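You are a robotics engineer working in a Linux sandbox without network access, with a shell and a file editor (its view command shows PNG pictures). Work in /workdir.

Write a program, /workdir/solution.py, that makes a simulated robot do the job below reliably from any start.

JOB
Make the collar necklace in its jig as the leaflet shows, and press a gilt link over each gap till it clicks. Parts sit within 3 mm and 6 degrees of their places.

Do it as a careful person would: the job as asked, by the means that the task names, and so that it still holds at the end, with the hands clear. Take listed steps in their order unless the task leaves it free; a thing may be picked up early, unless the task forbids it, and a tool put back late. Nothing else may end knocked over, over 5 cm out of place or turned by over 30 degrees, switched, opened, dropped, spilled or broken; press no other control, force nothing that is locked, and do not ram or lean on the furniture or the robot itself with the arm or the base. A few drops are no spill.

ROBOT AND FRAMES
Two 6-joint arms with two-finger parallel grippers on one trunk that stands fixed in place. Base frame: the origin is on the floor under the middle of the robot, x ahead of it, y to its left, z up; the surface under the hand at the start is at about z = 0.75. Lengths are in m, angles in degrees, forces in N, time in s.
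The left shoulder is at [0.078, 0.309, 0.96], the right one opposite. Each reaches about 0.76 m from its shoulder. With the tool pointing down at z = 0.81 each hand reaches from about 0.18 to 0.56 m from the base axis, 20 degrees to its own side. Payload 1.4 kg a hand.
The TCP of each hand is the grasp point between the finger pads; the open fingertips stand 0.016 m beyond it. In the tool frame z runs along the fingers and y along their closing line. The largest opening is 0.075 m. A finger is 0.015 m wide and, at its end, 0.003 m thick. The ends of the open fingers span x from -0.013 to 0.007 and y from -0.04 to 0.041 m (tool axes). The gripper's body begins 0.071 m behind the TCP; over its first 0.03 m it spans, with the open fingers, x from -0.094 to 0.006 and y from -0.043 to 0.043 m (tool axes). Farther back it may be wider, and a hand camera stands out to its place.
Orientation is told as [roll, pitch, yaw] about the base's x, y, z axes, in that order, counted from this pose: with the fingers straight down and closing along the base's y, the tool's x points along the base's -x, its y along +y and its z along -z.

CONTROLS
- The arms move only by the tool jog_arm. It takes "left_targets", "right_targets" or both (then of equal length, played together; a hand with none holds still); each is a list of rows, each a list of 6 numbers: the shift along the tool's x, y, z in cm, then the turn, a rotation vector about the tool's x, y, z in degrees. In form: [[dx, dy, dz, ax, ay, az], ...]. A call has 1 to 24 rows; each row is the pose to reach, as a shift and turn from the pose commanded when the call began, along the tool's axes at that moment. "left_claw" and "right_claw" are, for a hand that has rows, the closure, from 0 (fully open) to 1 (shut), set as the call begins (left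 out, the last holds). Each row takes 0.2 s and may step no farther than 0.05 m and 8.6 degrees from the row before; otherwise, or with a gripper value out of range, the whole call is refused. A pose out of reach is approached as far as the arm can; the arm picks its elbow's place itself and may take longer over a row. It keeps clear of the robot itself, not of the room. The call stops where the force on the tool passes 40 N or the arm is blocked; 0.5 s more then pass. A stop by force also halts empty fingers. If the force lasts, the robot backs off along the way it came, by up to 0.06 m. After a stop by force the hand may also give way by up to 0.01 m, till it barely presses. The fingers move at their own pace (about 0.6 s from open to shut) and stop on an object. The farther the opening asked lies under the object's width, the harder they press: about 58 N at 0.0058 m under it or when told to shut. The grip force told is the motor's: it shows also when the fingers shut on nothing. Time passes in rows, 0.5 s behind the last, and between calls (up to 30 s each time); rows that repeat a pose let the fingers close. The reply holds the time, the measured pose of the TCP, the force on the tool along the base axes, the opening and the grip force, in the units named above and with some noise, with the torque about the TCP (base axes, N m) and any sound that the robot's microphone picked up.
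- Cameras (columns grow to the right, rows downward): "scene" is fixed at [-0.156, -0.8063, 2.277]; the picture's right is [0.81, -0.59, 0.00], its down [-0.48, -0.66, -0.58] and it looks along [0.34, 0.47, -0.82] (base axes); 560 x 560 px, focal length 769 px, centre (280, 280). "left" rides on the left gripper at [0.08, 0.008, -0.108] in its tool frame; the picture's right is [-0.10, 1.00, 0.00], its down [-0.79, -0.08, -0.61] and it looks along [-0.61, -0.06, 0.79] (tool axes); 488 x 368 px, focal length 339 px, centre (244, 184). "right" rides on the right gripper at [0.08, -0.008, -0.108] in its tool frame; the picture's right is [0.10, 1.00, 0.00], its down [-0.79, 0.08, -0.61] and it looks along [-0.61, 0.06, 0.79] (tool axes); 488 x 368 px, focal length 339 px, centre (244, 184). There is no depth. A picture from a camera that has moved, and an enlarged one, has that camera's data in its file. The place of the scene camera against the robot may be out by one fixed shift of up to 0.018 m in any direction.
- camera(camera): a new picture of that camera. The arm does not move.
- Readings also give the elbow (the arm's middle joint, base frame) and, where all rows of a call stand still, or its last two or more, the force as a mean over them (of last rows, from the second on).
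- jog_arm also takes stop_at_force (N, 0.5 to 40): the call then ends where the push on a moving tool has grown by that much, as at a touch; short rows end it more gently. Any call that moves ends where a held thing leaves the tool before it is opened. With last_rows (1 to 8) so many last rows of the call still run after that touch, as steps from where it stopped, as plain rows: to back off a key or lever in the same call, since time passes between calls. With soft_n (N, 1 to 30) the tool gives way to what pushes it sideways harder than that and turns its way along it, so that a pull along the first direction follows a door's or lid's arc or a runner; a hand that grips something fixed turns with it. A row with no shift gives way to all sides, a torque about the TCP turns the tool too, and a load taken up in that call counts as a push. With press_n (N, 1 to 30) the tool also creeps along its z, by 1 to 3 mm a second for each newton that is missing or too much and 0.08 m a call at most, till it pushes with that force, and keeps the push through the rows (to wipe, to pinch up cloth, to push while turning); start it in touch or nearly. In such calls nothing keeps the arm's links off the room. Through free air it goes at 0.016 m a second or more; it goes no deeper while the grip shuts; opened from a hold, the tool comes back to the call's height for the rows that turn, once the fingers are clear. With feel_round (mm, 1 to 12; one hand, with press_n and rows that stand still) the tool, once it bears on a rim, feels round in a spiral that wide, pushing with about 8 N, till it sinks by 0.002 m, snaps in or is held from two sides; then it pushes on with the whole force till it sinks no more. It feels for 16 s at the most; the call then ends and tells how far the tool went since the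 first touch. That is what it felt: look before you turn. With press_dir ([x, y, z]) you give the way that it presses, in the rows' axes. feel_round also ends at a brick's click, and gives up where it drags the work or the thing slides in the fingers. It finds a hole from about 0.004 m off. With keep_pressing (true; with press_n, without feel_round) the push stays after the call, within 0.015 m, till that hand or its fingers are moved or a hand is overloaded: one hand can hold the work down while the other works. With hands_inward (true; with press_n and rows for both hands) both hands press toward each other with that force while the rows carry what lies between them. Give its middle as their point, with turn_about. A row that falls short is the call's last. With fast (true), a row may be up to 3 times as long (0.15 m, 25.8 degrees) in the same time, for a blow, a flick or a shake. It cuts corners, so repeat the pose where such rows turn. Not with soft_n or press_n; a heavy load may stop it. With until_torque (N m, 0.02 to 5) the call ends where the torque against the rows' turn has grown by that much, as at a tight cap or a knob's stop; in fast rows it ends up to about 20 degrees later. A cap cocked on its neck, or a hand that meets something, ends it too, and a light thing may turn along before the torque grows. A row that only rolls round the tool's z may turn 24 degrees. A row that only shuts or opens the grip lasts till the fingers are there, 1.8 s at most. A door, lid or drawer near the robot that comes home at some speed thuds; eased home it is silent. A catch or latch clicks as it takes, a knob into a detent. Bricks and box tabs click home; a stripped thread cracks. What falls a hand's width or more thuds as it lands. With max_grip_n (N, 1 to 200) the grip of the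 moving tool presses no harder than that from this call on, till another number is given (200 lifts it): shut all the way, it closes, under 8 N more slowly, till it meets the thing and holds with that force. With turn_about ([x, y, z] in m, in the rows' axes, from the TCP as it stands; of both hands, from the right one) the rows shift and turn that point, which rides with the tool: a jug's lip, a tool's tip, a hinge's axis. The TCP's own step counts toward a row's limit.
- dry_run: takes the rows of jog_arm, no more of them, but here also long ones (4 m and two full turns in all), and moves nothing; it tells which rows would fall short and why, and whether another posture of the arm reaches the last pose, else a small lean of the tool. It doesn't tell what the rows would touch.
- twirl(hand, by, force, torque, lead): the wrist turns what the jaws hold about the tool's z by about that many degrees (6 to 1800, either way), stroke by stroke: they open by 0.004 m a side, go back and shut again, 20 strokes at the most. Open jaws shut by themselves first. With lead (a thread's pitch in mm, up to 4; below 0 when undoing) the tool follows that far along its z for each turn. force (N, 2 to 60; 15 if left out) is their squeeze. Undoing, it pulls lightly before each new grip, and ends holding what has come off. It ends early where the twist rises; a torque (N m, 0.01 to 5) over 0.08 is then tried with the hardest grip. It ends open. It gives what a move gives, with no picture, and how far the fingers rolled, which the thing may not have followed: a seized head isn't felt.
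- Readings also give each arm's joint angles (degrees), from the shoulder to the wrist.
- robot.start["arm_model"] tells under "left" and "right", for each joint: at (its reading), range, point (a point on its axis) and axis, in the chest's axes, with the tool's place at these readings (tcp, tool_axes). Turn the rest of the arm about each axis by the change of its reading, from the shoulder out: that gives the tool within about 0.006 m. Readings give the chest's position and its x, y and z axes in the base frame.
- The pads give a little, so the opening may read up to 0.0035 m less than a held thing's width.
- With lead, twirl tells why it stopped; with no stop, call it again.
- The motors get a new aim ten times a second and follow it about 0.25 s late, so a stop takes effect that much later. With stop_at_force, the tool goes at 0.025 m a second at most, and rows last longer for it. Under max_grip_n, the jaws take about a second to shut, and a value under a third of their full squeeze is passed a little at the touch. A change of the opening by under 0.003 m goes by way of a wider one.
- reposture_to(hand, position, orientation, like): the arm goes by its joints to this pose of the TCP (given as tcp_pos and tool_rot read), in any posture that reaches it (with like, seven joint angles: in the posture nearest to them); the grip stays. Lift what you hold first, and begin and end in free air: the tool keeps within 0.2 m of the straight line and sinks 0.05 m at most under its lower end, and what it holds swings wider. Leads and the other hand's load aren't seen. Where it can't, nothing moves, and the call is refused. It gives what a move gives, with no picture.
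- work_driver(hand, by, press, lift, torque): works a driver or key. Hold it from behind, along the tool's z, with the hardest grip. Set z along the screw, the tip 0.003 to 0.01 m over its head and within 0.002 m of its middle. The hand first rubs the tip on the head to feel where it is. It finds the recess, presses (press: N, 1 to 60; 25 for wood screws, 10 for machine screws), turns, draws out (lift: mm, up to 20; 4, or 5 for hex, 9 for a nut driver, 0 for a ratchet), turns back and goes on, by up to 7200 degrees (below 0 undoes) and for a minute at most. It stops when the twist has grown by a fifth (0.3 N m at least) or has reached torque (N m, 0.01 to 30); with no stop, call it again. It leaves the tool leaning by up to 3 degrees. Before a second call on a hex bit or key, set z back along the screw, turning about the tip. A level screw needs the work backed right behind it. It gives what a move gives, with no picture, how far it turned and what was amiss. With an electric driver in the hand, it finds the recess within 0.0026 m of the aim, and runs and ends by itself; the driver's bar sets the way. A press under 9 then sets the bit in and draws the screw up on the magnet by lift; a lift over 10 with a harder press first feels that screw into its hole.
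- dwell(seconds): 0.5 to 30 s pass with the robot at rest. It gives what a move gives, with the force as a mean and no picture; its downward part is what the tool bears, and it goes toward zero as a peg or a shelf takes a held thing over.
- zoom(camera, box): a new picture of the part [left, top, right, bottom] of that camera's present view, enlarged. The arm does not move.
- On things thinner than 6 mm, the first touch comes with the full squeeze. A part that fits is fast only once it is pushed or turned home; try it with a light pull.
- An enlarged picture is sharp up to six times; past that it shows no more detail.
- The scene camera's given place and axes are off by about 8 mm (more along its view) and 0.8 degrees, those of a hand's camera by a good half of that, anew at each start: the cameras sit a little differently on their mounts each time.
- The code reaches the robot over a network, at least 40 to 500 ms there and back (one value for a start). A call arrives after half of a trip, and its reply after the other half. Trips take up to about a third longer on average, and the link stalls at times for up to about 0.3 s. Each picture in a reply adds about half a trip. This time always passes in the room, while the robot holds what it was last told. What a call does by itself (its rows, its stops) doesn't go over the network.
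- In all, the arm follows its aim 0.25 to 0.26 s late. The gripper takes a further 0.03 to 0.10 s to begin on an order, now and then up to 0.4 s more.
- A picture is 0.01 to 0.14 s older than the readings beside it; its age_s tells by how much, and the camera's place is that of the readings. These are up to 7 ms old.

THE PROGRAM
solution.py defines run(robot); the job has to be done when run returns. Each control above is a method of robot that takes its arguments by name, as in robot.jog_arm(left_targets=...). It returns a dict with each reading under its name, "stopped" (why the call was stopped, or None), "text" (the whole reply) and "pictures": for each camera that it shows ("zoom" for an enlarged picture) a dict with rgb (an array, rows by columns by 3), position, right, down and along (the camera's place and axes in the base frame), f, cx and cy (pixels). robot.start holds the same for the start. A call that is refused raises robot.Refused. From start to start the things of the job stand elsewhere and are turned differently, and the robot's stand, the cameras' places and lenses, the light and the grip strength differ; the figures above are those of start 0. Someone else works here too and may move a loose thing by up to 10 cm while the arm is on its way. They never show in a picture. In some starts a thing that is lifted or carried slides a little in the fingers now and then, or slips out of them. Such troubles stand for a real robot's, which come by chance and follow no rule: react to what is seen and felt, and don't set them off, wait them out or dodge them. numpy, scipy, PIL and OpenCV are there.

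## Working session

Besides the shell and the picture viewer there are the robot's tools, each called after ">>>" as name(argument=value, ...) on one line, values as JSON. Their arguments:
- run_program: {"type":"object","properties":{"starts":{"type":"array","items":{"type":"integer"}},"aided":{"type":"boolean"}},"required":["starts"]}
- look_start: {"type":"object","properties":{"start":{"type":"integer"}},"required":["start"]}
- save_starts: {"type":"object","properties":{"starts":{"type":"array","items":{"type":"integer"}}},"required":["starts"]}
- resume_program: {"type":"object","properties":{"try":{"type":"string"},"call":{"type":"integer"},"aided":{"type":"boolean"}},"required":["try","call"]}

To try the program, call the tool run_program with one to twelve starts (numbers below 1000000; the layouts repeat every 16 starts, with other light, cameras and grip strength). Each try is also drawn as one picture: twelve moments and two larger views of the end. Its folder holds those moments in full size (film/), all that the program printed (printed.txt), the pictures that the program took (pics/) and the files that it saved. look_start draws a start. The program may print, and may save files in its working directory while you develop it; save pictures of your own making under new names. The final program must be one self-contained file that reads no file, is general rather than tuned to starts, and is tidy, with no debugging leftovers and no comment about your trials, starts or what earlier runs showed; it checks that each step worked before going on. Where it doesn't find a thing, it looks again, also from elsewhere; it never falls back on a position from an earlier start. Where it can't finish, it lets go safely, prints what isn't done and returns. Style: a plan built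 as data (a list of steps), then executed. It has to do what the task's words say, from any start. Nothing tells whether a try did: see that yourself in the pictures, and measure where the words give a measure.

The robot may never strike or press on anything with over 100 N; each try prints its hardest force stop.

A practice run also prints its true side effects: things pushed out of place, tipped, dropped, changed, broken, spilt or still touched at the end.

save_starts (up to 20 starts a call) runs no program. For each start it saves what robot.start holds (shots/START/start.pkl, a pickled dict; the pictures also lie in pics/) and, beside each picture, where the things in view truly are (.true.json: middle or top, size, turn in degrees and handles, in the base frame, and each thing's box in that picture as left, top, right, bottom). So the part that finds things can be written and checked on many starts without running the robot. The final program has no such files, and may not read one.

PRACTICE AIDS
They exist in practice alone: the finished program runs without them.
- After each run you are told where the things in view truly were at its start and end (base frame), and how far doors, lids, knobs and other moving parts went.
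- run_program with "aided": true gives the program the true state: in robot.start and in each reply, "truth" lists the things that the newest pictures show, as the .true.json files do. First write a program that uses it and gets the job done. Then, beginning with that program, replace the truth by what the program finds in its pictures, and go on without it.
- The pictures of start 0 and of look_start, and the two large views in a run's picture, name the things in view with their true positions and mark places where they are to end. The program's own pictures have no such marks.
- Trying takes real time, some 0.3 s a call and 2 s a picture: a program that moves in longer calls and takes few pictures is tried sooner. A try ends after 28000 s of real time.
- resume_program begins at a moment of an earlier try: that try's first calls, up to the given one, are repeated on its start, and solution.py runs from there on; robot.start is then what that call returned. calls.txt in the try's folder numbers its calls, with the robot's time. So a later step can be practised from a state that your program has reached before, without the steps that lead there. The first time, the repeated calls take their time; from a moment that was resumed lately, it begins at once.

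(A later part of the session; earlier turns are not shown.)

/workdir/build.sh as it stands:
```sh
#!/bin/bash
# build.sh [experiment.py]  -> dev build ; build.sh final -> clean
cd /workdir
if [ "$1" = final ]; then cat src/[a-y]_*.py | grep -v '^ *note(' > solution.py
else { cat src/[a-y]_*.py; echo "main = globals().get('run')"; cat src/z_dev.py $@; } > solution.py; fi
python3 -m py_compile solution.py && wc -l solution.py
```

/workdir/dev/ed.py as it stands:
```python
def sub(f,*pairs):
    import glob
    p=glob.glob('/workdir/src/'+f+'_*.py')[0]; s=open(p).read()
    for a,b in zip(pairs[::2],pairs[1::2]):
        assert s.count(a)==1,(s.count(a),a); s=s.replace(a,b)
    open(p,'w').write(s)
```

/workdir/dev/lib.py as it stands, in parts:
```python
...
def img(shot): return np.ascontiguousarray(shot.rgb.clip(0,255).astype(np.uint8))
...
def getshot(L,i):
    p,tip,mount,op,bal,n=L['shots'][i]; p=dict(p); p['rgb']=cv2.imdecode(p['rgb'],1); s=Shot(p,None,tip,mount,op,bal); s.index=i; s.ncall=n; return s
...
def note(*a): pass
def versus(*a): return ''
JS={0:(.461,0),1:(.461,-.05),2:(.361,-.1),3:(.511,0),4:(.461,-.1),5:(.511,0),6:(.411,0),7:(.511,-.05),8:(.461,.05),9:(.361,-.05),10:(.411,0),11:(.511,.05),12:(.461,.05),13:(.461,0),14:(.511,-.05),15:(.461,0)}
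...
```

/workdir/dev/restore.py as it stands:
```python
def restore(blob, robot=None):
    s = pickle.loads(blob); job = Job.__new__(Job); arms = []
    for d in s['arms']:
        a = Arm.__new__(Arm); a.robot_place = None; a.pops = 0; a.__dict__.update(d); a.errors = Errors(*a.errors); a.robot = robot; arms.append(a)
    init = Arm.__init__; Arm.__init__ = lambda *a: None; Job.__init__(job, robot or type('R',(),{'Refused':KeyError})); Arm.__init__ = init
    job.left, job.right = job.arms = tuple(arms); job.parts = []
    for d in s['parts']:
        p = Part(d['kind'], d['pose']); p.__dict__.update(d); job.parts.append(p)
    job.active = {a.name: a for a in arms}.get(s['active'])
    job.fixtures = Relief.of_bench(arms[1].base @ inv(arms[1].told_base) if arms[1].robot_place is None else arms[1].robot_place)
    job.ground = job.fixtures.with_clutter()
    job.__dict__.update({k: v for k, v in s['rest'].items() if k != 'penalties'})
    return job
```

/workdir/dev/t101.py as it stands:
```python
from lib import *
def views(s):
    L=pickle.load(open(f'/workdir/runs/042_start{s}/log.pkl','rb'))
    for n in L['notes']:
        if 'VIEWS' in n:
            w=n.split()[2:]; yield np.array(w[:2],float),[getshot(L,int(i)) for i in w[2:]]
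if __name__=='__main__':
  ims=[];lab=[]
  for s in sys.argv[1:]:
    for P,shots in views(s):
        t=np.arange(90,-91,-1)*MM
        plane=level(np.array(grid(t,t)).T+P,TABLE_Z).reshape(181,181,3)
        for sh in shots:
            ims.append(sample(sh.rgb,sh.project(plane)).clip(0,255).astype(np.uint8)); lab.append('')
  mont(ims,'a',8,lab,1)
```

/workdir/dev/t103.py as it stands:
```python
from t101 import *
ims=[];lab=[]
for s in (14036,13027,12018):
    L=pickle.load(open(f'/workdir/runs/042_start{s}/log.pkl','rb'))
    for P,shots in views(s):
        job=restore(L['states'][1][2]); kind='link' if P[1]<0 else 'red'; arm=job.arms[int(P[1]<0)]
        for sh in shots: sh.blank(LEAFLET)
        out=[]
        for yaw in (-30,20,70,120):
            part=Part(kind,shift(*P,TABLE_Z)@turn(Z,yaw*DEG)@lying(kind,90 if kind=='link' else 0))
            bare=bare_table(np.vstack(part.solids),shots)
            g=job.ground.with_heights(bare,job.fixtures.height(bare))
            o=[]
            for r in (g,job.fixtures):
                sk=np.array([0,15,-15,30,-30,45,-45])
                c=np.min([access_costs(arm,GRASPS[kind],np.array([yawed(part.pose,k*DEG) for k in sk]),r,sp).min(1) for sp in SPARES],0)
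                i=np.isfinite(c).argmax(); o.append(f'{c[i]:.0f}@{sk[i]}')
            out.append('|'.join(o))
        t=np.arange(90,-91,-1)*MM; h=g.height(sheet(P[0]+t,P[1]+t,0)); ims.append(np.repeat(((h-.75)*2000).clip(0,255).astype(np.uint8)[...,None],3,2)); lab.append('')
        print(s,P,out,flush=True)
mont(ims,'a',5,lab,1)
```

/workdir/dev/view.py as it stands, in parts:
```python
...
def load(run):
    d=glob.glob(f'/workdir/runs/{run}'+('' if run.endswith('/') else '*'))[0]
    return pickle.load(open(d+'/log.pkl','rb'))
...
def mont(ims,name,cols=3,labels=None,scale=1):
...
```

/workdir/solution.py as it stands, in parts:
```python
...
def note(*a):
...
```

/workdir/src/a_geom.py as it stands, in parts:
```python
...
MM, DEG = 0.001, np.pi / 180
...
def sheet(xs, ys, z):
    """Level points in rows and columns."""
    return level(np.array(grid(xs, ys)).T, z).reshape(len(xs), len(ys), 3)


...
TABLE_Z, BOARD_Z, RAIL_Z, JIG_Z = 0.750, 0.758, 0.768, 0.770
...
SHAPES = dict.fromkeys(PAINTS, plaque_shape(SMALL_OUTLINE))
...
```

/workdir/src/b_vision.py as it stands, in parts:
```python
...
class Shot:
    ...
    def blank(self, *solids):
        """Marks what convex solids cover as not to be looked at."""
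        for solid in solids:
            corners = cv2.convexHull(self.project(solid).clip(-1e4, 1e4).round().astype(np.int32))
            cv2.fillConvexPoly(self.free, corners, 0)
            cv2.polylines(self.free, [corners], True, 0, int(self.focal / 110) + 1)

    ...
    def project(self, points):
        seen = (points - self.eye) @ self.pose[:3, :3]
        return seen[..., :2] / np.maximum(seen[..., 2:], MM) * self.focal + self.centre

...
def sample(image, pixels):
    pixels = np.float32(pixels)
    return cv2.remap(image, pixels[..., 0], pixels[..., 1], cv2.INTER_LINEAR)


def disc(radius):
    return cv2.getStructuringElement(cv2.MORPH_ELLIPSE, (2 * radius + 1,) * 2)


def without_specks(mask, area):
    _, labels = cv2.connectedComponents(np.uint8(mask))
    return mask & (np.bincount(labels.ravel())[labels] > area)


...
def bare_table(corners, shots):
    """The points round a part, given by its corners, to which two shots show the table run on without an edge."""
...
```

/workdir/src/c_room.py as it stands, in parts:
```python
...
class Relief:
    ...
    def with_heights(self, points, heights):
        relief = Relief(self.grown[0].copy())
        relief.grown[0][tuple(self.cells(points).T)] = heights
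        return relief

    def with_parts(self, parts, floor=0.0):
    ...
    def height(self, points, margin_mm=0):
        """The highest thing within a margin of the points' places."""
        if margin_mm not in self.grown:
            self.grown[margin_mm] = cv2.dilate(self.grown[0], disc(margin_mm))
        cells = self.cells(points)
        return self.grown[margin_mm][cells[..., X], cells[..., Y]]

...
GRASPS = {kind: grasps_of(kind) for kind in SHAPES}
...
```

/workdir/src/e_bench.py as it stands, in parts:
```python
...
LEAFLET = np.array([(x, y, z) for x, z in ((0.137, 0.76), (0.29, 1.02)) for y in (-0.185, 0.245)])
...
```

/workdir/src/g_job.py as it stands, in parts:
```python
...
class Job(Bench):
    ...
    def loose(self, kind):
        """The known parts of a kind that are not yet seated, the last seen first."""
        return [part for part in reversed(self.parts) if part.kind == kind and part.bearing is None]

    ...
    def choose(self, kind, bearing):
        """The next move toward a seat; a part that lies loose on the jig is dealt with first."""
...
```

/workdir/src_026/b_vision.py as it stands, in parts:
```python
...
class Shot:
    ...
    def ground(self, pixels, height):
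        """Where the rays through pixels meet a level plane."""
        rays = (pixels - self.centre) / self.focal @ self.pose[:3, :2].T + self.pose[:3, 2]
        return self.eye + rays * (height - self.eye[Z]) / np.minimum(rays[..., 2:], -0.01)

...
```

```bash
cd /workdir/runs; for s in 14036 12018 10000 16054; do echo == $s; grep -n -A400 STRAY 043_start$s/notes.txt | grep -v -e ' jig ' -e ' down ' -e ' over ' -e hold -e SEAT | cut -c1-190 | head -48; done
```

```text
== 14036
36:[173/78] STRAY red from [ 86. 291. 765.] up 1.00 cost 0.2 left g31 w34+14 p-40>-40 via [215. 400. 755.] up 1.00
37-[177/79] hover [0. 0. 0. 0. 0. 0.] share 0.00/148 at [ 86.2 291.4 764.7] tilt 0
38:[177/79] STRAY link from [-148. -309. 770.] up 1.00 cost 3.8 right g221 w29+14 p40>-50 via [ 235. -410. 756.] up 0.00
39-[181/80] hover [ 0.1 -0.5 -0.8 0. -0. -0.2] share 0.99/58 at [-147.7 -310. 769.6] tilt 0
40-[183/80] at grasp [-0.3 0.1 0.6 0.1 0.3 -0.1]
41-[185/80] gripped 28.0 [ 0.4 -0.2 31.7 -0. 0.2 0.1]
44-[201/82] STEP survey None None cpu 51
45-[229/94] spots red [[36, 8, 284], [17, 68, 578], [14, 328, 212]]
46-[229/94] leads red False [ 8. 284.] [ 68. 578.]
47-[233/96] examine red [ 8. 284. 768.] share 0.99/307 at [ 11.4 282.6 764.1] tilt 0
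48-[233/96] spots link [[36, 218, -413], [18, 190, 578], [17, 216, 574], [8, 30, -221]]
49-[233/96] leads link False [ 218. -414.] [ 30. -222.]
50-[238/98] examine link [ 218. -414. 768.] share 0.93/146 at [ 233.8 -410.6 756.1] tilt 90
51-[238/98] STEP lay red 140 cpu 57
52-[238/98] MOVE red 140 from [ 11. 283. 764.] up 1.00 cost 6.0 right g105 w34+14 p-45>-45 final
53-[242/99] hover [-0.7 -1.4 -1.4 -0. 0.1 0.2] share 0.87/148 at [ 10.6 281.2 762.7] tilt 0
54-[244/99] at grasp [-0.4 0.3 0.5 -0.1 0.2 0. ]
55-[246/99] gripped 33.0 [-0.9 0.2 32.4 -0.2 0.2 0. ]
61-[253/101] push [ 1.7 -2. -0. -0.5 -0.3 -0.3]
65-[260/103] STEP lay red -140 cpu 66
66-[260/103] MOVE red -140 from [-105. 380. 765.] up 0.98 cost 6.1 left g7 w34+14 p-23>-35 via [ 0. 0. 775.] up 1.00
67-[264/104] hover [ 0.4 -0. -1.6 0. -0.1 0.2] share 0.85/148 at [-104.8 379.9 763.2] tilt 12
68-[266/104] at grasp [-0.4 -0.8 0.1 -0.4 0.1 -0. ]
69-[268/104] gripped 32.8 [ 0.4 -0.1 32. -0. 0. -0.1]
72-[285/108] examine red [ 0. 0. 775.] share 0.97/297 at [ 0.1 -0.9 774.6] tilt 0
73-[285/108] MOVE red -140 from [ 0. -1. 775.] up 1.00 cost 0.1 right g38 w34+14 p-5>-5 final
74-[289/109] hover [-0.8 0.2 -0.5 0.1 0. 0.3] share 0.98/148 at [ -0.7 -0.6 774.1] tilt 0
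75-[293/109] at grasp [ 0.2 0.1 -0.5 -0. -0.2 -0.1]
76-[295/109] gripped 33.3 [-1.6 -0.8 29.9 -0.1 0.4 0.1]
82-[303/111] push [ 1.4 1.2 -1.2 0.3 -0.3 -0. ]
86-[310/113] MOVE link 0 from [ 234. -411. 756.] up 0.00 cost 12.6 right g581 w29+14 p-50>10 via [ -34. -245. 774.] up 0.87
87-[313/114] hover [-0.1 -0.1 -1.7 -0. 0. 0.5] share 0.95/61 at [ 233.7 -410.7 754.4] tilt 90
88-[315/114] at grasp [-0.5 0.9 0.2 -0.1 0.3 -0.3]
89-[317/114] gripped 28.0 [-2.9 2. 29.2 -0. 0.5 -0.1]
92-[329/118] examine link [ -34. -245. 774.] share 0.82/126 at [ -29.8 -244.2 773.7] tilt 0
93-[363/133] SETBACK fetch link 0 no such part was found within reach 
94-[393/145] SETBACK fetch link 0 no such part was found within reach 
95-[426/158] SETBACK fetch link 0 no such part was found within reach 
96-[456/170] SETBACK fetch link 0 no such part was found within reach 
97-[489/183] SETBACK fetch link 0 no such part was found within reach 
98-[522/196] SETBACK fetch link 0 no such part was found within reach 
99-[555/209] SETBACK fetch link 0 no such part was found within reach 
100-[588/222] SETBACK fetch link 0 no such part was found within reach 
== 12018
36:[183/82] STRAY red from [126. 348. 764.] up 1.00 cost 0.0 left g16 w34+14 p10>10 via [130. 460. 755.] up 1.00
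37-[188/83] hover [-0.2 -0.1 0.2 0.1 -0. 0.2] share 1.00/148 at [126.1 348.4 764.2] tilt 0
38-[193/83] at grasp [ 0.6 -0.3 0.7 -0.1 0. -0. ]
39-[195/83] gripped 33.1 [-2. 0.4 29.7 0.1 0.5 -0.3]
42:[204/85] STRAY link from [-186. -256. 761.] up 1.00 cost inf left g0 w29+14 p-0>90 via [ 240. -320. 756.] up 0.00
43-[204/85] STEP survey None None cpu 53
44-[239/100] spots red [[36, 126, 454]]
45-[268/113] spots red [[36, 120, 454], [16, 62, 578]]
46-[299/127] spots red [[36, 122, 458]]
47-[328/140] spots red [[36, 118, 456], [15, 66, 578]]
48-[334/143] spots red []
49-[340/146] spots red [[36, 128, 460], [12, 62, 566]]
50-[340/146] leads red True [128. 460.]
51-[344/148] examine red [128. 460. 768.] share 1.00/318 at [129.6 460.2 757.2] tilt 0
52-[344/148] STEP lay red 140 cpu 62
53-[344/148] MOVE red 140 from [-125. 363. 764.] up 1.00 cost 9.2 left g340 w59+14 p10>10 via [-135. 335. 763.] up 1.00
54-[347/149] hover [ 0.2 1. -0.7 0.1 0. -0.1] share 1.00/149 at [-124.7 363.5 763.4] tilt 0
55-[349/149] at grasp [ 0.8 0.3 -0.7 0.2 0. 0.1]
56-[351/149] gripped 58.3 [-0.6 0.2 31.2 0.1 0.2 -0.1]
59-[363/153] examine red [-135. 335. 763.] share 1.00/297 at [-134.8 335.1 763.5] tilt 0
60-[363/153] MOVE red 140 from [-135. 335. 763.] up 1.00 cost 0.2 left g15 w34+14 p5>5 final
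61-[366/154] hover [ 1.3 0.2 -0.3 0.1 0. -0.2] share 1.00/148 at [-133.5 335.3 763.1] tilt 0
62-[368/154] at grasp [ 0.3 0.1 0. 0. -0.1 0.1]
63-[370/154] gripped 33.1 [-0.8 0.9 31.9 0. -0.1 0.3]
69-[378/156] push [ 1.7 -0.9 -1.2 -0.3 -0.6 0.1]
73-[385/158] STEP lay red -140 cpu 70
74-[393/162] SETBACK lay red -140 no such part was found within reach 
75-[397/164] spots red [[57, 128, 464]]
76-[397/164] leads red False [128. 464.]
77-[401/166] examine red [128. 464. 768.] share 0.92/337 at [130.3 460.3 756.6] tilt 0
78-[401/166] MOVE red -140 from [130. 460. 757.] up 1.00 cost 3.1 left g33 w34+14 p-30>-30 final
79-[404/167] hover [-0.6 -0.1 0.6 0.4 -0.1 0.1] share 0.89/148 at [129.6 460.1 757.1] tilt 0
80-[406/167] at grasp [ 0.1 -0.4 0.4 -0. 0. 0. ]
81-[408/167] gripped 32.9 [-2.1 -1. 29.8 -0.1 0.7 0. ]
87-[415/169] push [ 2.2 0.7 -1.1 0.1 -0.6 0.1]
== 10000
36:[179/81] STRAY red from [-67. 357. 763.] up 1.00 cost 1.4 left g31 w34+14 p-40>-40 via [215. 400. 755.] up 1.00
37-[183/82] hover [-2.2 0.1 -0.7 0.3 0.1 0. ] share 0.99/148 at [-68.9 356.7 762.2] tilt 0
38-[187/82] at grasp [-0.5 0. -0.8 0.1 0.1 -0.3]
39-[189/82] gripped 33.0 [-1.3 -0.1 32.3 -0. 0.4 -0. ]
42:[198/84] STRAY link from [-159. -167. 771.] up 1.00 cost inf left g0 w29+14 p-0>90 via [ 240. -320. 756.] up 0.00
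43-[198/84] STEP survey None None cpu 53
44-[233/99] spots red [[37, 194, 398], [19, 328, 210], [18, 58, 566], [8, 106, 370]]
45-[233/99] leads red False [194. 398.] [106. 370.]
46-[237/101] examine red [194. 398. 768.] share 0.99/346 at [216. 399.8 757.1] tilt 0
47-[237/101] STEP lay red 140 cpu 56
48-[237/101] MOVE red 140 from [130. 368. 764.] up 1.00 cost 9.2 left g376 w59+14 p-50>-50 via [-135. 110. 763.] up 1.00
49-[240/102] hover [-0.8 0.2 -0.8 0.2 -0. -0.5] share 0.98/146 at [129.1 368.5 763.2] tilt 0
50-[242/102] at grasp [ 0.2 0.8 0.3 0.1 -0.1 0.2]
51-[244/102] gripped 58.5 [-1.9 -0.7 29.4 -0.1 0.4 0.1]
54-[261/106] examine red [-135. 110. 763.] share 0.95/329 at [-134.2 112.1 763. ] tilt 0
55-[261/106] MOVE red 140 from [-134. 112. 763.] up 1.00 cost 0.1 left g13 w34+14 p-5>-5 final
56-[264/107] hover [ 0.9 -0.4 -1.3 0. -0. 0.1] share 1.00/148 at [-133.3 111.7 761.7] tilt 0
57-[266/107] at grasp [ 0. 0.2 0.5 0. -0.1 -0. ]
58-[268/107] gripped 33.0 [-2.1 0.9 30.4 -0. 0.2 -0. ]
64-[275/109] push [ 2. -0. -1.4 -0.1 -0.3 0.1]
68-[282/111] STEP lay red -140 cpu 66
69-[290/115] SETBACK lay red -140 no such part was found within reach 
70-[294/117] spots red [[56, 202, 400]]
71-[294/117] leads red False [202. 400.]
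72-[298/119] examine red [202. 400. 768.] share 0.96/317 at [216. 399.7 757.1] tilt 0
73-[298/119] MOVE red -140 from [216. 400. 757.] up 1.00 cost 4.8 left g230 w34+14 p-45>-45 SKEW15 final
74-[301/120] hover [ 1. -0.4 -1.2 0. -0.2 -0. ] share 0.90/174 at [217.1 399.4 755.9] tilt 0
75-[308/120] at grasp [ 1.2 0. 0.8 0.1 -0.2 -0.1]
76-[310/120] gripped 33.3 [-2.3 -0.7 25.7 -0. 0.5 -0.1]
82-[319/122] push [-0.6 1.5 -1.4 0.5 -0.1 0.2]
83-[320/122] push [ 0.7 3.1 -1.4 0.8 -0.2 0.4]
== 16054
36:[177/80] STRAY red from [-61. 352. 764.] up 1.00 cost 0.0 left g5 w34+14 p-45>-45 via [130. 460. 755.] up 1.00
37-[181/81] hover [-0.1 0.5 -0.4 0.4 -0. -0.1] share 0.97/148 at [-61. 352.9 763.5] tilt 0
38-[183/81] at grasp [-0.1 -0.1 -0.4 -0.2 0. 0.1]
39-[185/81] gripped 33.0 [-0.4 0.5 31.9 0.1 0. -0.1]
42:[195/83] STRAY link from [-164. 19. 769.] up 1.00 cost inf left g0 w29+14 p-0>90 via [ 235. -410. 756.] up 0.00
43-[195/83] STEP survey None None cpu 52
44-[230/98] spots red [[37, 120, 458], [21, 62, 578]]
45-[257/110] spots red [[36, 120, 456], [17, 62, 578]]
46-[291/124] spots red [[38, 120, 458], [20, 62, 578]]
47-[318/136] spots red [[36, 120, 456], [17, 64, 578]]
48-[322/137] spots red []
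49-[329/140] spots red [[36, 122, 460], [13, 328, 220], [10, 64, 578]]
50-[329/140] leads red True [122. 460.]
51-[333/142] examine red [122. 460. 768.] share 1.00/310 at [131.9 460. 757.4] tilt 0
52-[333/142] STEP lay red 140 cpu 61
53-[333/142] MOVE red 140 from [121. 362. 765.] up 1.00 cost 0.1 left g38 w34+14 p-5>-5 final
54-[336/143] hover [-0.3 -0.1 -0.3 0.1 0. 0.1] share 1.00/148 at [120.2 362.3 764.2] tilt 0
55-[342/143] at grasp [-0.3 -0.5 0.1 -0. -0. -0.1]
56-[344/143] gripped 33.0 [-1.4 0.2 28.9 0. 0.2 0. ]
62-[351/145] push [ 1.6 -3. -1.2 -0.5 -0.4 -0.3]
66-[358/147] STEP lay red -140 cpu 63
67-[366/151] SETBACK lay red -140 no such part was found within reach 
68-[370/153] spots red [[58, 120, 454], [17, 68, 578], [12, 328, 212]]
69-[370/153] leads red False [120. 454.]
70-[374/155] examine red [120. 454. 768.] share 1.00/331 at [131.5 460.1 758. ] tilt 0
71-[374/155] MOVE red -140 from [131. 460. 758.] up 1.00 cost 4.3 left g139 w34+14 p0>-0 SKEW45 final
72-[377/156] hover [ 0.4 -1.2 -1.7 0.1 0.1 -0. ] share 0.64/180 at [131.8 459. 756.3] tilt 0
73-[386/156] at grasp [ 0.4 0.9 4.5 0.3 -0.2 0.1]
74-[386/156] SETBACK lay red -140 something keeps the fingers from the part 
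75-[391/158] spots red [[56, 130, 462]]
76-[391/158] leads red False [130. 462.]
77-[395/160] examine red [130. 462. 768.] share 1.00/309 at [132.4 460. 757.5] tilt 0
78-[395/160] MOVE red -140 from [132. 460. 757.] up 1.00 cost 9.3 left g105 w34+8 p-45>-45 SKEW30 via [ 0. 0. 775.] up 1.00
79-[398/161] hover [-0.5 0.3 -0.1 0.5 -0.2 0.3] share 0.96/170 at [131.9 460.3 757.4] tilt 1
80-[407/161] at grasp [ 1.6 1.4 4.3 0.4 -0.5 0.3]
81-[407/161] SETBACK lay red -140 something keeps the fingers from the part 
82-[412/163] spots red [[58, 122, 454], [17, 70, 578]]
83-[412/163] leads red False [122. 454.]
84-[416/165] examine red [122. 454. 768.] share 0.99/326 at [132.8 459.5 757. ] tilt 0
85-[416/165] MOVE red -140 from [133. 460. 757.] up 1.00 cost 11.3 left g105 w34+8 p-45>-45 SKEW30 via [ 0. 0. 775.] up 1.00
86-[419/166] hover [-0.4 0. -0.2 0.4 -0.2 0.1] share 0.99/170 at [132.5 459.6 756.9] tilt 1
87-[428/166] at grasp [ 3.7 2. 4.8 0.8 -0.8 0.1]
88-[428/166] SETBACK lay red -140 something keeps the fingers from the part 
89-[433/168] spots red [[58, 122, 452], [16, 68, 578]]
90-[433/168] leads red False [122. 452.]
91-[437/170] examine red [122. 452. 768.] share 0.99/326 at [133. 459.8 757. ] tilt 0
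92-[437/170] MOVE red -140 from [133. 460. 757.] up 1.00 cost 13.3 left g105 w34+8 p-45>-45 SKEW30 via [ 0. 0. 775.] up 1.00
93-[440/171] hover [-0.4 0.3 0.1 0.4 -0.2 0.1] share 0.98/169 at [132.6 460.1 757. ] tilt 1
```

```bash
cd /workdir/dev; grep -h -A2 SKEW ../runs/02[2-9]_*/notes.txt | grep -v hover | cut -c1-150 | head -40; cat > t105.py <<'E'
from lib import *
ims=[];lab=[]
for s,i0 in ((16054,147),(12018,158),(10000,111)):
    L=pickle.load(open(f'/workdir/runs/043_start{s}/log.pkl','rb'))
    job=restore(L['states'][-1][2]); part=job.loose('red')[0]
    shots=[getshot(L,i) for i in range(i0,i0+4)]
    t=np.arange(90,-91,-1)*MM; P=part.place; plane=sheet(P[0]+t,P[1]+t,TABLE_Z)
    for sh in shots:
        sh.blank(LEAFLET,*part.solids); ims.append(sample(sh.rgb,sh.project(plane)).clip(0,255).astype(np.uint8)); lab.append('')
        print((sh.eye-P).round(2),end=' ')
    bare=bare_table(np.vstack(part.solids),shots)
    h=job.ground.with_heights(bare,job.fixtures.height(bare)).with_parts([part]).height(plane)
    ims.append(np.repeat(((h-.75)*3000).clip(0,255).astype(np.uint8)[...,None],3,2)); lab.append(''); print()
L=pickle.load(open(f'/workdir/runs/043_start16054/log.pkl','rb'))
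for i in (155,160,156,157,158): ims.append(cv2.resize(img(getshot(L,i)),(181,181),interpolation=cv2.INTER_AREA)); lab.append(str(i))
mont([cv2.resize(i,(250,250)) for i in ims],'a',5,lab,1)
E
python3 t105.py
```

```text
[276/98] MOVE green -100 from [-182. 26. 757.] up 1.00 cost 33.1 left g194 w34+8 p25>25 SKEW-45 via [ 0. 0. 775.] up 1.00
[281/99] REPLY None ["left hand out of reach, approached as far as the arm can: row 6 (row 6: the arm would meet the robot's body; short by 0.005 m an
--
[314/113] MOVE green -100 from [-183. 26. 756.] up 1.00 cost 47.3 left g194 w34+8 p25>25 SKEW-45 via [ 0. 0. 775.] up 1.00
[320/114] REPLY None ["left hand out of reach, approached as far as the arm can: row 3 (row 3: the arm would meet the robot's body; short by 0.005 m a
--
[786/215] MOVE link -160 from [ 174. -209. 762.] up 1.00 cost 38.9 right g792 w12+8 p-40>-40 SKEW15 via [ -30. -305. 776.] up 1.00
[794/216] at grasp [-0. -0. 0.5 -0. 0. -0. ]
--
[722/195] MOVE link -160 from [ 174. -209. 760.] up 1.00 cost 20.6 right g792 w12+14 p-40>-40 SKEW30 via [ -30. -305. 776.] up 1.00
[734/196] at grasp [-1. 0.1 -1.1 -0. -0.1 -0.1]
[-0.06  0.03  0.23] [-0.12 -0.12  0.17] [-0.16  0.04  0.17] [-0.04 -0.16  0.17] 
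[-0.06 -0.    0.23] [-0.04  0.16  0.17] [0.05 0.03 0.23] [-0.12  0.12  0.17] 
[-0.13  0.04  0.14] [-0.1  -0.1   0.14] [-0.1   0.1   0.14] [-0.16 -0.04  0.12] 
```

View /workdir/pics/a.png

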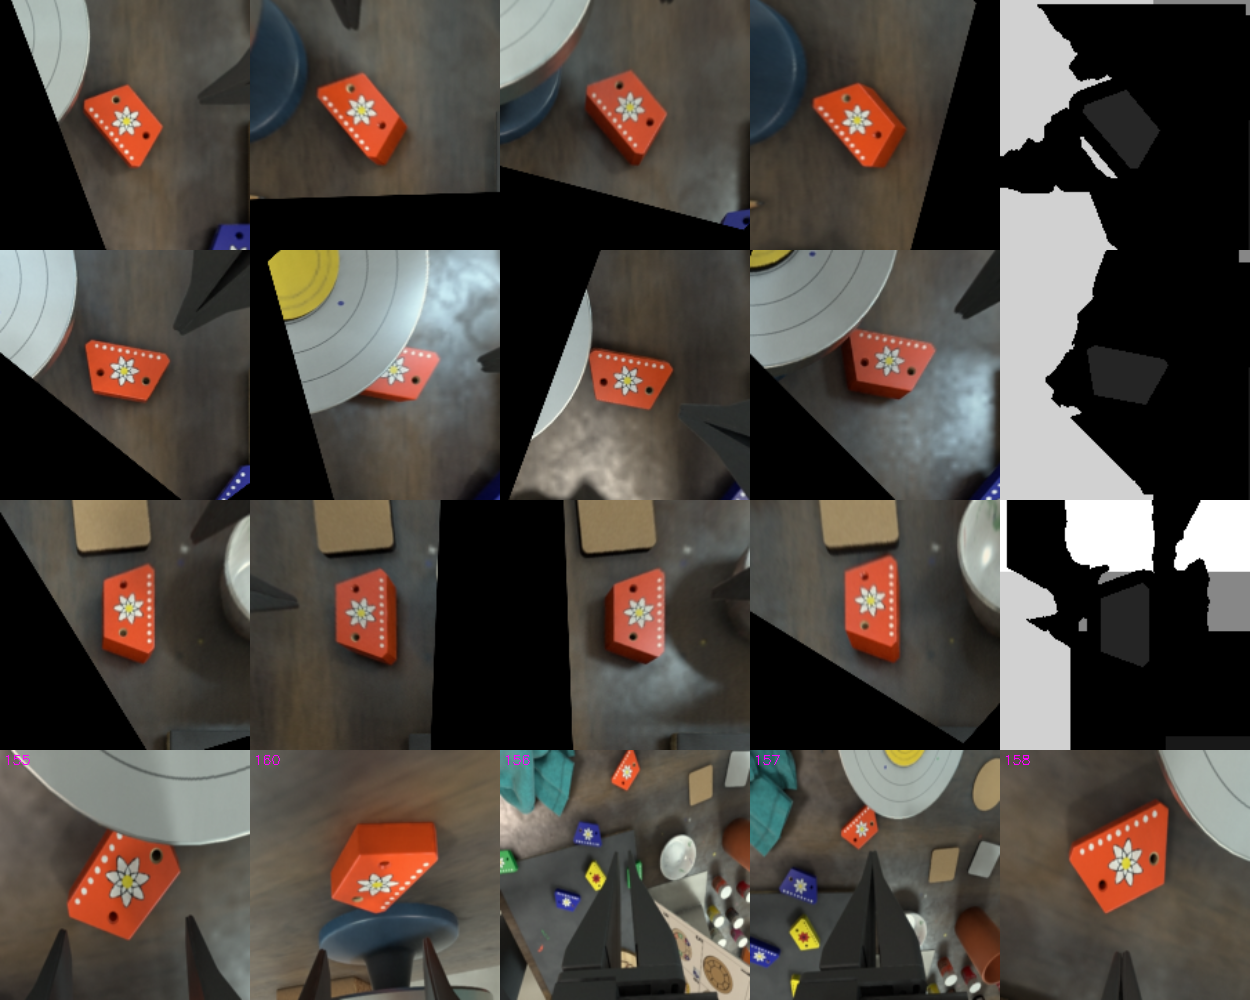

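```bash
cd /workdir/dev && python3 - <<'E'
from ed import sub
sub('b','votes = 2 * cv2.dilate(footprint, disc(11))','votes = 2 * cv2.dilate(footprint, disc(13))  # what the part itself hides and shades',
'''    return plane[~without_specks(votes < 2, 200)]
''','''    taken = cv2.morphologyEx(np.uint8(votes < 2), cv2.MORPH_OPEN, disc(4)) > 0
    return plane[~without_specks(taken, 200)]
''')
sub('g','''        lengthwise = GRASPS[kind].width > 1.5 * SHAPES[kind].size[Y]
''','''        lengthwise = GRASPS[kind].width > 1.5 * SHAPES[kind].size[Y]
        most_skew = np.where(lengthwise, 0, 50 if kind == 'link' else 25) * DEG
''','np.where(lengthwise & (skew != 0), np.inf, 0)','np.where(abs(skew) > most_skew, np.inf, 0)')
E
cat >> t105.py <<'E'
for s,i0 in ((16054,147),(12018,158),(10000,111)):
    L=pickle.load(open(f'/workdir/runs/043_start{s}/log.pkl','rb'))
    job=restore(L['states'][-1][2]); part=job.loose('red')[0]
    shots=[getshot(L,i) for i in range(i0,i0+4)]
    for sh in shots: sh.blank(LEAFLET,*part.solids)
    bare=bare_table(np.vstack(part.solids),shots)
    job.ground=job.ground.with_heights(bare,job.fixtures.height(bare))
    m=job.choose('red',-140); print(s,m.cost,m.skew/DEG,m.spare,m.final)
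E
python3 t105.py; python3 t103.py
```

```text
[-0.06  0.03  0.23] [-0.12 -0.12  0.17] [-0.16  0.04  0.17] [-0.04 -0.16  0.17] 
[-0.06 -0.    0.23] [-0.04  0.16  0.17] [0.05 0.03 0.23] [-0.12  0.12  0.17] 
[-0.13  0.04  0.14] [-0.1  -0.1   0.14] [-0.1   0.1   0.14] [-0.16 -0.04  0.12] 
14036 [ 0.25 -0.23] ['inf@0|3@30', 'inf@0|3@0', 'inf@0|3@-45', 'inf@0|3@-30']
14036 [ 0.24 -0.32] ['3@30|3@0', '4@0|3@0', 'inf@0|1@0', 'inf@0|1@-15']
14036 [ 0.23 -0.41] ['2@0|2@0', '4@-15|5@0', '2@0|1@0', '4@15|4@15']
14036 [0.21 0.39] ['0@30|0@0', '0@0|0@0', '3@15|2@0', '2@0|2@0']
14036 [0.13 0.46] ['0@0|0@0', '0@0|0@0', '0@0|0@0', '2@0|0@0']
13027 [ 0.25 -0.23] ['inf@0|inf@0', 'inf@0|inf@0', 'inf@0|inf@0', 'inf@0|inf@0']
13027 [ 0.24 -0.32] ['inf@0|inf@0', 'inf@0|inf@0', 'inf@0|inf@0', 'inf@0|inf@0']
13027 [ 0.23 -0.41] ['6@30|6@30', '5@-15|5@-15', 'inf@0|inf@0', '29@-30|1@-30']
13027 [0.21 0.39] ['1@30|1@15', '1@0|1@0', '3@30|2@0', '12@-15|12@-15']
13027 [0.13 0.46] ['3@0|0@0', '0@15|0@0', '1@0|1@0', '2@0|2@0']
12018 [ 0.25 -0.23] ['inf@0|2@0', 'inf@0|2@0', 'inf@0|3@0', 'inf@0|2@30']
12018 [ 0.24 -0.32] ['5@0|1@0', '2@0|2@0', '4@-15|0@0', '3@15|0@0']
12018 [ 0.23 -0.41] ['2@0|2@0', '3@0|0@0', '2@0|0@0', '2@0|0@0']
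12018 [0.21 0.39] ['0@30|0@0', '0@0|0@0', '3@0|0@0', '2@0|0@0']
12018 [0.13 0.46] ['0@0|0@0', '2@0|0@0', '0@0|0@0', '0@0|0@0']Traceback (most recent call last):
  File "/workdir/dev/t105.py", line 24, in <module>
    m=job.choose('red',-140); print(s,m.cost,m.skew/DEG,m.spare,m.final)
  File "<string>", line 1594, in choose
NameError: name 'describe' is not defined
```

View /workdir/pics/a.png

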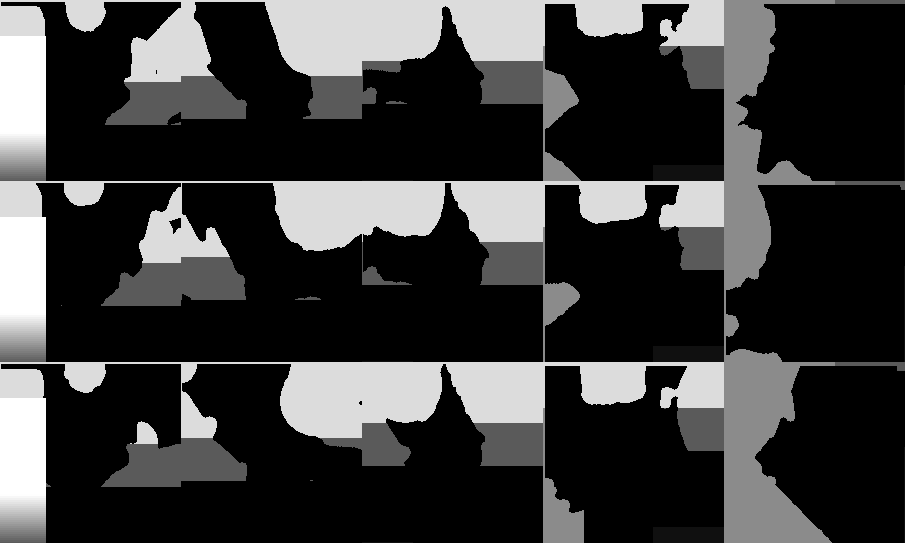

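```bash
cd /workdir/dev && sed -i "s/^def versus(\*a): return ''/def versus(*a): return ''\ndescribe=versus/" lib.py && python3 t105.py | tail -3; cd .. && ./build.sh final && awk 'length>120' solution.py; diff solution_041.py solution.py
```

```text
16054 6.076584532856941 0.0 0.014 False
12018 2.510072231292726 0.0 0.014 True
10000 3.507394239306453 14.999999999999998 0.014 True
1906 solution.py
138a139,143
> def sheet(xs, ys, z):
>     """Level points in rows and columns."""
>     return level(np.array(grid(xs, ys)).T, z).reshape(len(xs), len(ys), 3)
> 
> 
349a355,363
> def disc(radius):
>     return cv2.getStructuringElement(cv2.MORPH_ELLIPSE, (2 * radius + 1,) * 2)
> 
> 
> def without_specks(mask, area):
>     _, labels = cv2.connectedComponents(np.uint8(mask))
>     return mask & (np.bincount(labels.ravel())[labels] > area)
> 
> 
528c542
<     plane = level(np.array(grid(ticks, ticks)).T, 0).reshape(len(ticks), len(ticks), 3)
---
>     plane = sheet(ticks, ticks, 0)
613c627
< def likely_spots(kind, shots, relief, hints):
---
> def likely_spots(kind, shots, hints):
616,617c630
<     xs, ys = np.arange(-0.22, 0.26, cell), np.arange(-0.58, 0.58, cell)
<     plane = level(np.array(grid(xs, ys)).T, RAIL_Z).reshape(len(xs), len(ys), 3)
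---
>     plane = sheet(np.arange(-0.22, 0.33, cell), np.arange(-0.58, 0.58, cell), RAIL_Z)
628c641
<     peaks &= (relief.height(plane) < 0.79) & (plane[..., X] > xs[1])
---
>     peaks[:2] = False
633a647,665
> def bare_table(corners, shots):
>     """The points round a part, given by its corners, to which two shots show the table run on without an edge."""
>     plane = sheet(*corners.mean(0).round(3)[:2, None] + np.arange(-90, 91) * MM, TABLE_Z)
>     outline = cv2.convexHull(((corners - plane[0, 0])[:, [Y, X]] / MM).astype(np.int32, order='C'))
>     footprint = cv2.fillConvexPoly(np.zeros(plane.shape[:2], np.uint8), outline, 1)
>     votes = 2 * cv2.dilate(footprint, disc(13))  # what the part itself hides and shades
>     for shot in shots:
>         pixels = shot.project(plane).clip(-1e4, 1e4)
>         tone = cv2.GaussianBlur(np.log(sample(shot.rgb, pixels) + 15), (0, 0), 1)
>         grey = tone.mean(2, keepdims=True)
>         slope = norm(np.gradient(np.dstack([grey, 2 * (tone - grey)]), axis=(0, 1)), axis=0).max(2)
>         rough = without_specks((slope > 0.03) | (sample(shot.free, pixels) < 0.99), 50)
>         _, patches = cv2.connectedComponents(cv2.erode(np.uint8(~rough), disc(4)))
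>         beside = patches[(cv2.dilate(footprint, disc(20)) > 0) & (patches > 0)]
>         votes += cv2.dilate(np.uint8(np.isin(patches, np.flatnonzero(np.bincount(beside) > 100))), disc(3))
>     taken = cv2.morphologyEx(np.uint8(votes < 2), cv2.MORPH_OPEN, disc(4)) > 0
>     return plane[~without_specks(taken, 200)]
> 
> 
658,661d689
<         relief.add(rectangle(0.212, 0.45, -0.85, 0.85), 0.795)  # other people's things lie round the board
<         relief.add(rectangle(0.255, 0.45, -0.85, 0.85), 0.86)
<         for side, start in ((1, 0.44), (-1, 0.55)):
<             relief.add(rectangle(-0.25, 0.45, side * start, side * 0.85), 0.82)
680a709,722
>     def with_clutter(self):
>         """Other people's things are presumed to lie all round the board."""
>         relief = Relief(self.grown[0].copy())
>         relief.add(rectangle(0.212, 0.45, -0.85, 0.85), 0.795)
>         relief.add(rectangle(0.255, 0.45, -0.85, 0.85), 0.86)
>         for side, start in ((1, 0.44), (-1, 0.55)):
>             relief.add(rectangle(-0.25, 0.45, side * start, side * 0.85), 0.82)
>         return relief
> 
>     def with_heights(self, points, heights):
>         relief = Relief(self.grown[0].copy())
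>         relief.grown[0][tuple(self.cells(points).T)] = heights
>         return relief
> 
693,694c735
<             disc = cv2.getStructuringElement(cv2.MORPH_ELLIPSE, (2 * margin_mm + 1,) * 2)
<             self.grown[margin_mm] = cv2.dilate(self.grown[0], disc)
---
>             self.grown[margin_mm] = cv2.dilate(self.grown[0], disc(margin_mm))
701,703c742,744
<     def hides(self, points, eye):
<         """Which points cannot be seen from the eye."""
<         path = points[:, None] + unit(eye - points)[:, None] * np.arange(1, 40)[:, None] * MM
---
>     def hides(self, points, eye, step=MM):
>         """Which points are hidden from the eye by something within forty steps of them."""
>         path = points[:, None] + unit(eye - points)[:, None] * np.arange(1, 40)[:, None] * step
1127a1169
> OUTSKIRTS = (lattice(0.21, 0.3, -0.46, -0.21), lattice(0.25, -0.15, 0.49, 0.4))  # among other people's things
1141c1183
<         self.ground = None
---
>         self.fixtures = self.ground = None  # the relief of the bench without other people's things, and with them
1173c1215
<                 self.ground = Relief.of_bench(arm.base @ inv(arm.told_base))
---
>                 self.ground = Relief.of_bench(arm.base @ inv(arm.told_base)).with_clutter()
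1191c1233,1234
<         self.ground = Relief.of_bench(place)
---
>         self.fixtures = Relief.of_bench(place)
>         self.ground = self.fixtures.with_clutter()
1258c1301,1302
<         cost += 5 * self.relief().hides(np.tile(point + [0, 0, 0.012], (len(views), 1)), point + views)
---
>         known, targets = self.fixtures.with_parts(self.parts), np.tile(point + [0, 0, 0.012], (len(views), 1))
>         cost += 5 * (known.hides(targets, point + views) | known.hides(targets, point + views, 5 * MM))
1280c1324
<             shares = [colour_share(part.kind, part.pose, shot, self.ground.hides) for shot in shots]
---
>             shares = [colour_share(part.kind, part.pose, shot, self.fixtures.hides) for shot in shots]
1297c1341
<             relief = self.relief()
---
>             relief = self.fixtures.with_parts(self.parts)
1304c1348
<         inside_another = relief.gap(fit.pose[:3, 3]) < min(self.ground.gap(fit.pose[:3, 3]), 0)
---
>         inside_another = relief.gap(fit.pose[:3, 3]) < min(self.fixtures.gap(fit.pose[:3, 3]), 0)
1307a1352,1362
>     def look_round(self, part):
>         """Finds out where the table round a part is bare, if other things were presumed there."""
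>         nearby = part.place + level(circle(0.045), 0)
>         if (self.ground.height(nearby) > self.fixtures.height(nearby)).any():
>             shots = self.close_ups(part.place, 0.25)
>             shots += self.close_ups(part.place, 0.25, shots)
>             for shot in shots:
>                 shot.blank(LEAFLET, *part.solids)
>             bare = bare_table(np.vstack(part.solids), shots)
>             self.ground = self.ground.with_heights(bare, self.fixtures.height(bare))
> 
1311c1366
<     def overviews(self, places):
---
>     def overviews(self, places, relief):
1314c1369
<         chances = np.where(self.ground.height(places, 4) > JIG_Z + 0.01, 0, 2)
---
>         chances = np.where(relief.height(places, 4) > JIG_Z + 0.01, 0, 2)
1331c1386
<     def search(self, places):
---
>     def search(self, places, outlying=False):
1333c1388,1389
<         shots = self.overviews(places)
---
>         relief = self.fixtures if outlying else self.ground
>         shots = self.overviews(places, relief)
1336c1392
<             leads = likely_spots(kind, shots, self.ground, self.hints) if self.missing()[kind] else []
---
>             leads = likely_spots(kind, shots, self.hints) if self.missing()[kind] else []
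1338c1394,1395
<             leads = [lead for lead in leads if not any(part.covers(lead) for part in loose)]
---
>             leads = [lead for lead in leads if relief.height(lead) < 0.79 and not any(p.covers(lead) for p in loose)
>                      and (not outlying or norm(places - lead[:2], axis=1).min() < 0.04)]
1351a1409,1411
>         for places in OUTSKIRTS:
>             if self.missing():
>                 self.search(places, outlying=True)
1454c1514
<     if direct.cost < REGRASP_COST:
---
>     if direct.cost < REGRASP_COST or np.isinf(picks.min()):
1478a1539
> SKEWS = np.array([0, 15, -15, 30, -30, 45, -45, 7, -7, 22, -22, 37, -37]) * DEG
1514a1576
>         most_skew = np.where(lengthwise, 0, 50 if kind == 'link' else 25) * DEG
1517c1579
<             penalties = self.penalties[kind] + np.where(lengthwise & (skew != 0), np.inf, 0)
---
>             penalties = self.penalties[kind] + np.where(abs(skew) > most_skew, np.inf, 0)
1521c1583
<         for skew, part in itertools.product(np.array([0, 15, -15, 30, -30, 45, -45]) * DEG, parts):
---
>         for skew, part in itertools.product(SKEWS, parts):
1526a1589
>             self.look_round(part)
```

```bash
cd /workdir && cp solution.py solution_044.py && rm -rf src_044 && cp -r src src_044 && grep -c "note(" solution.py; grep -n "pickle\|open(" solution.py
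```

```text
0
```

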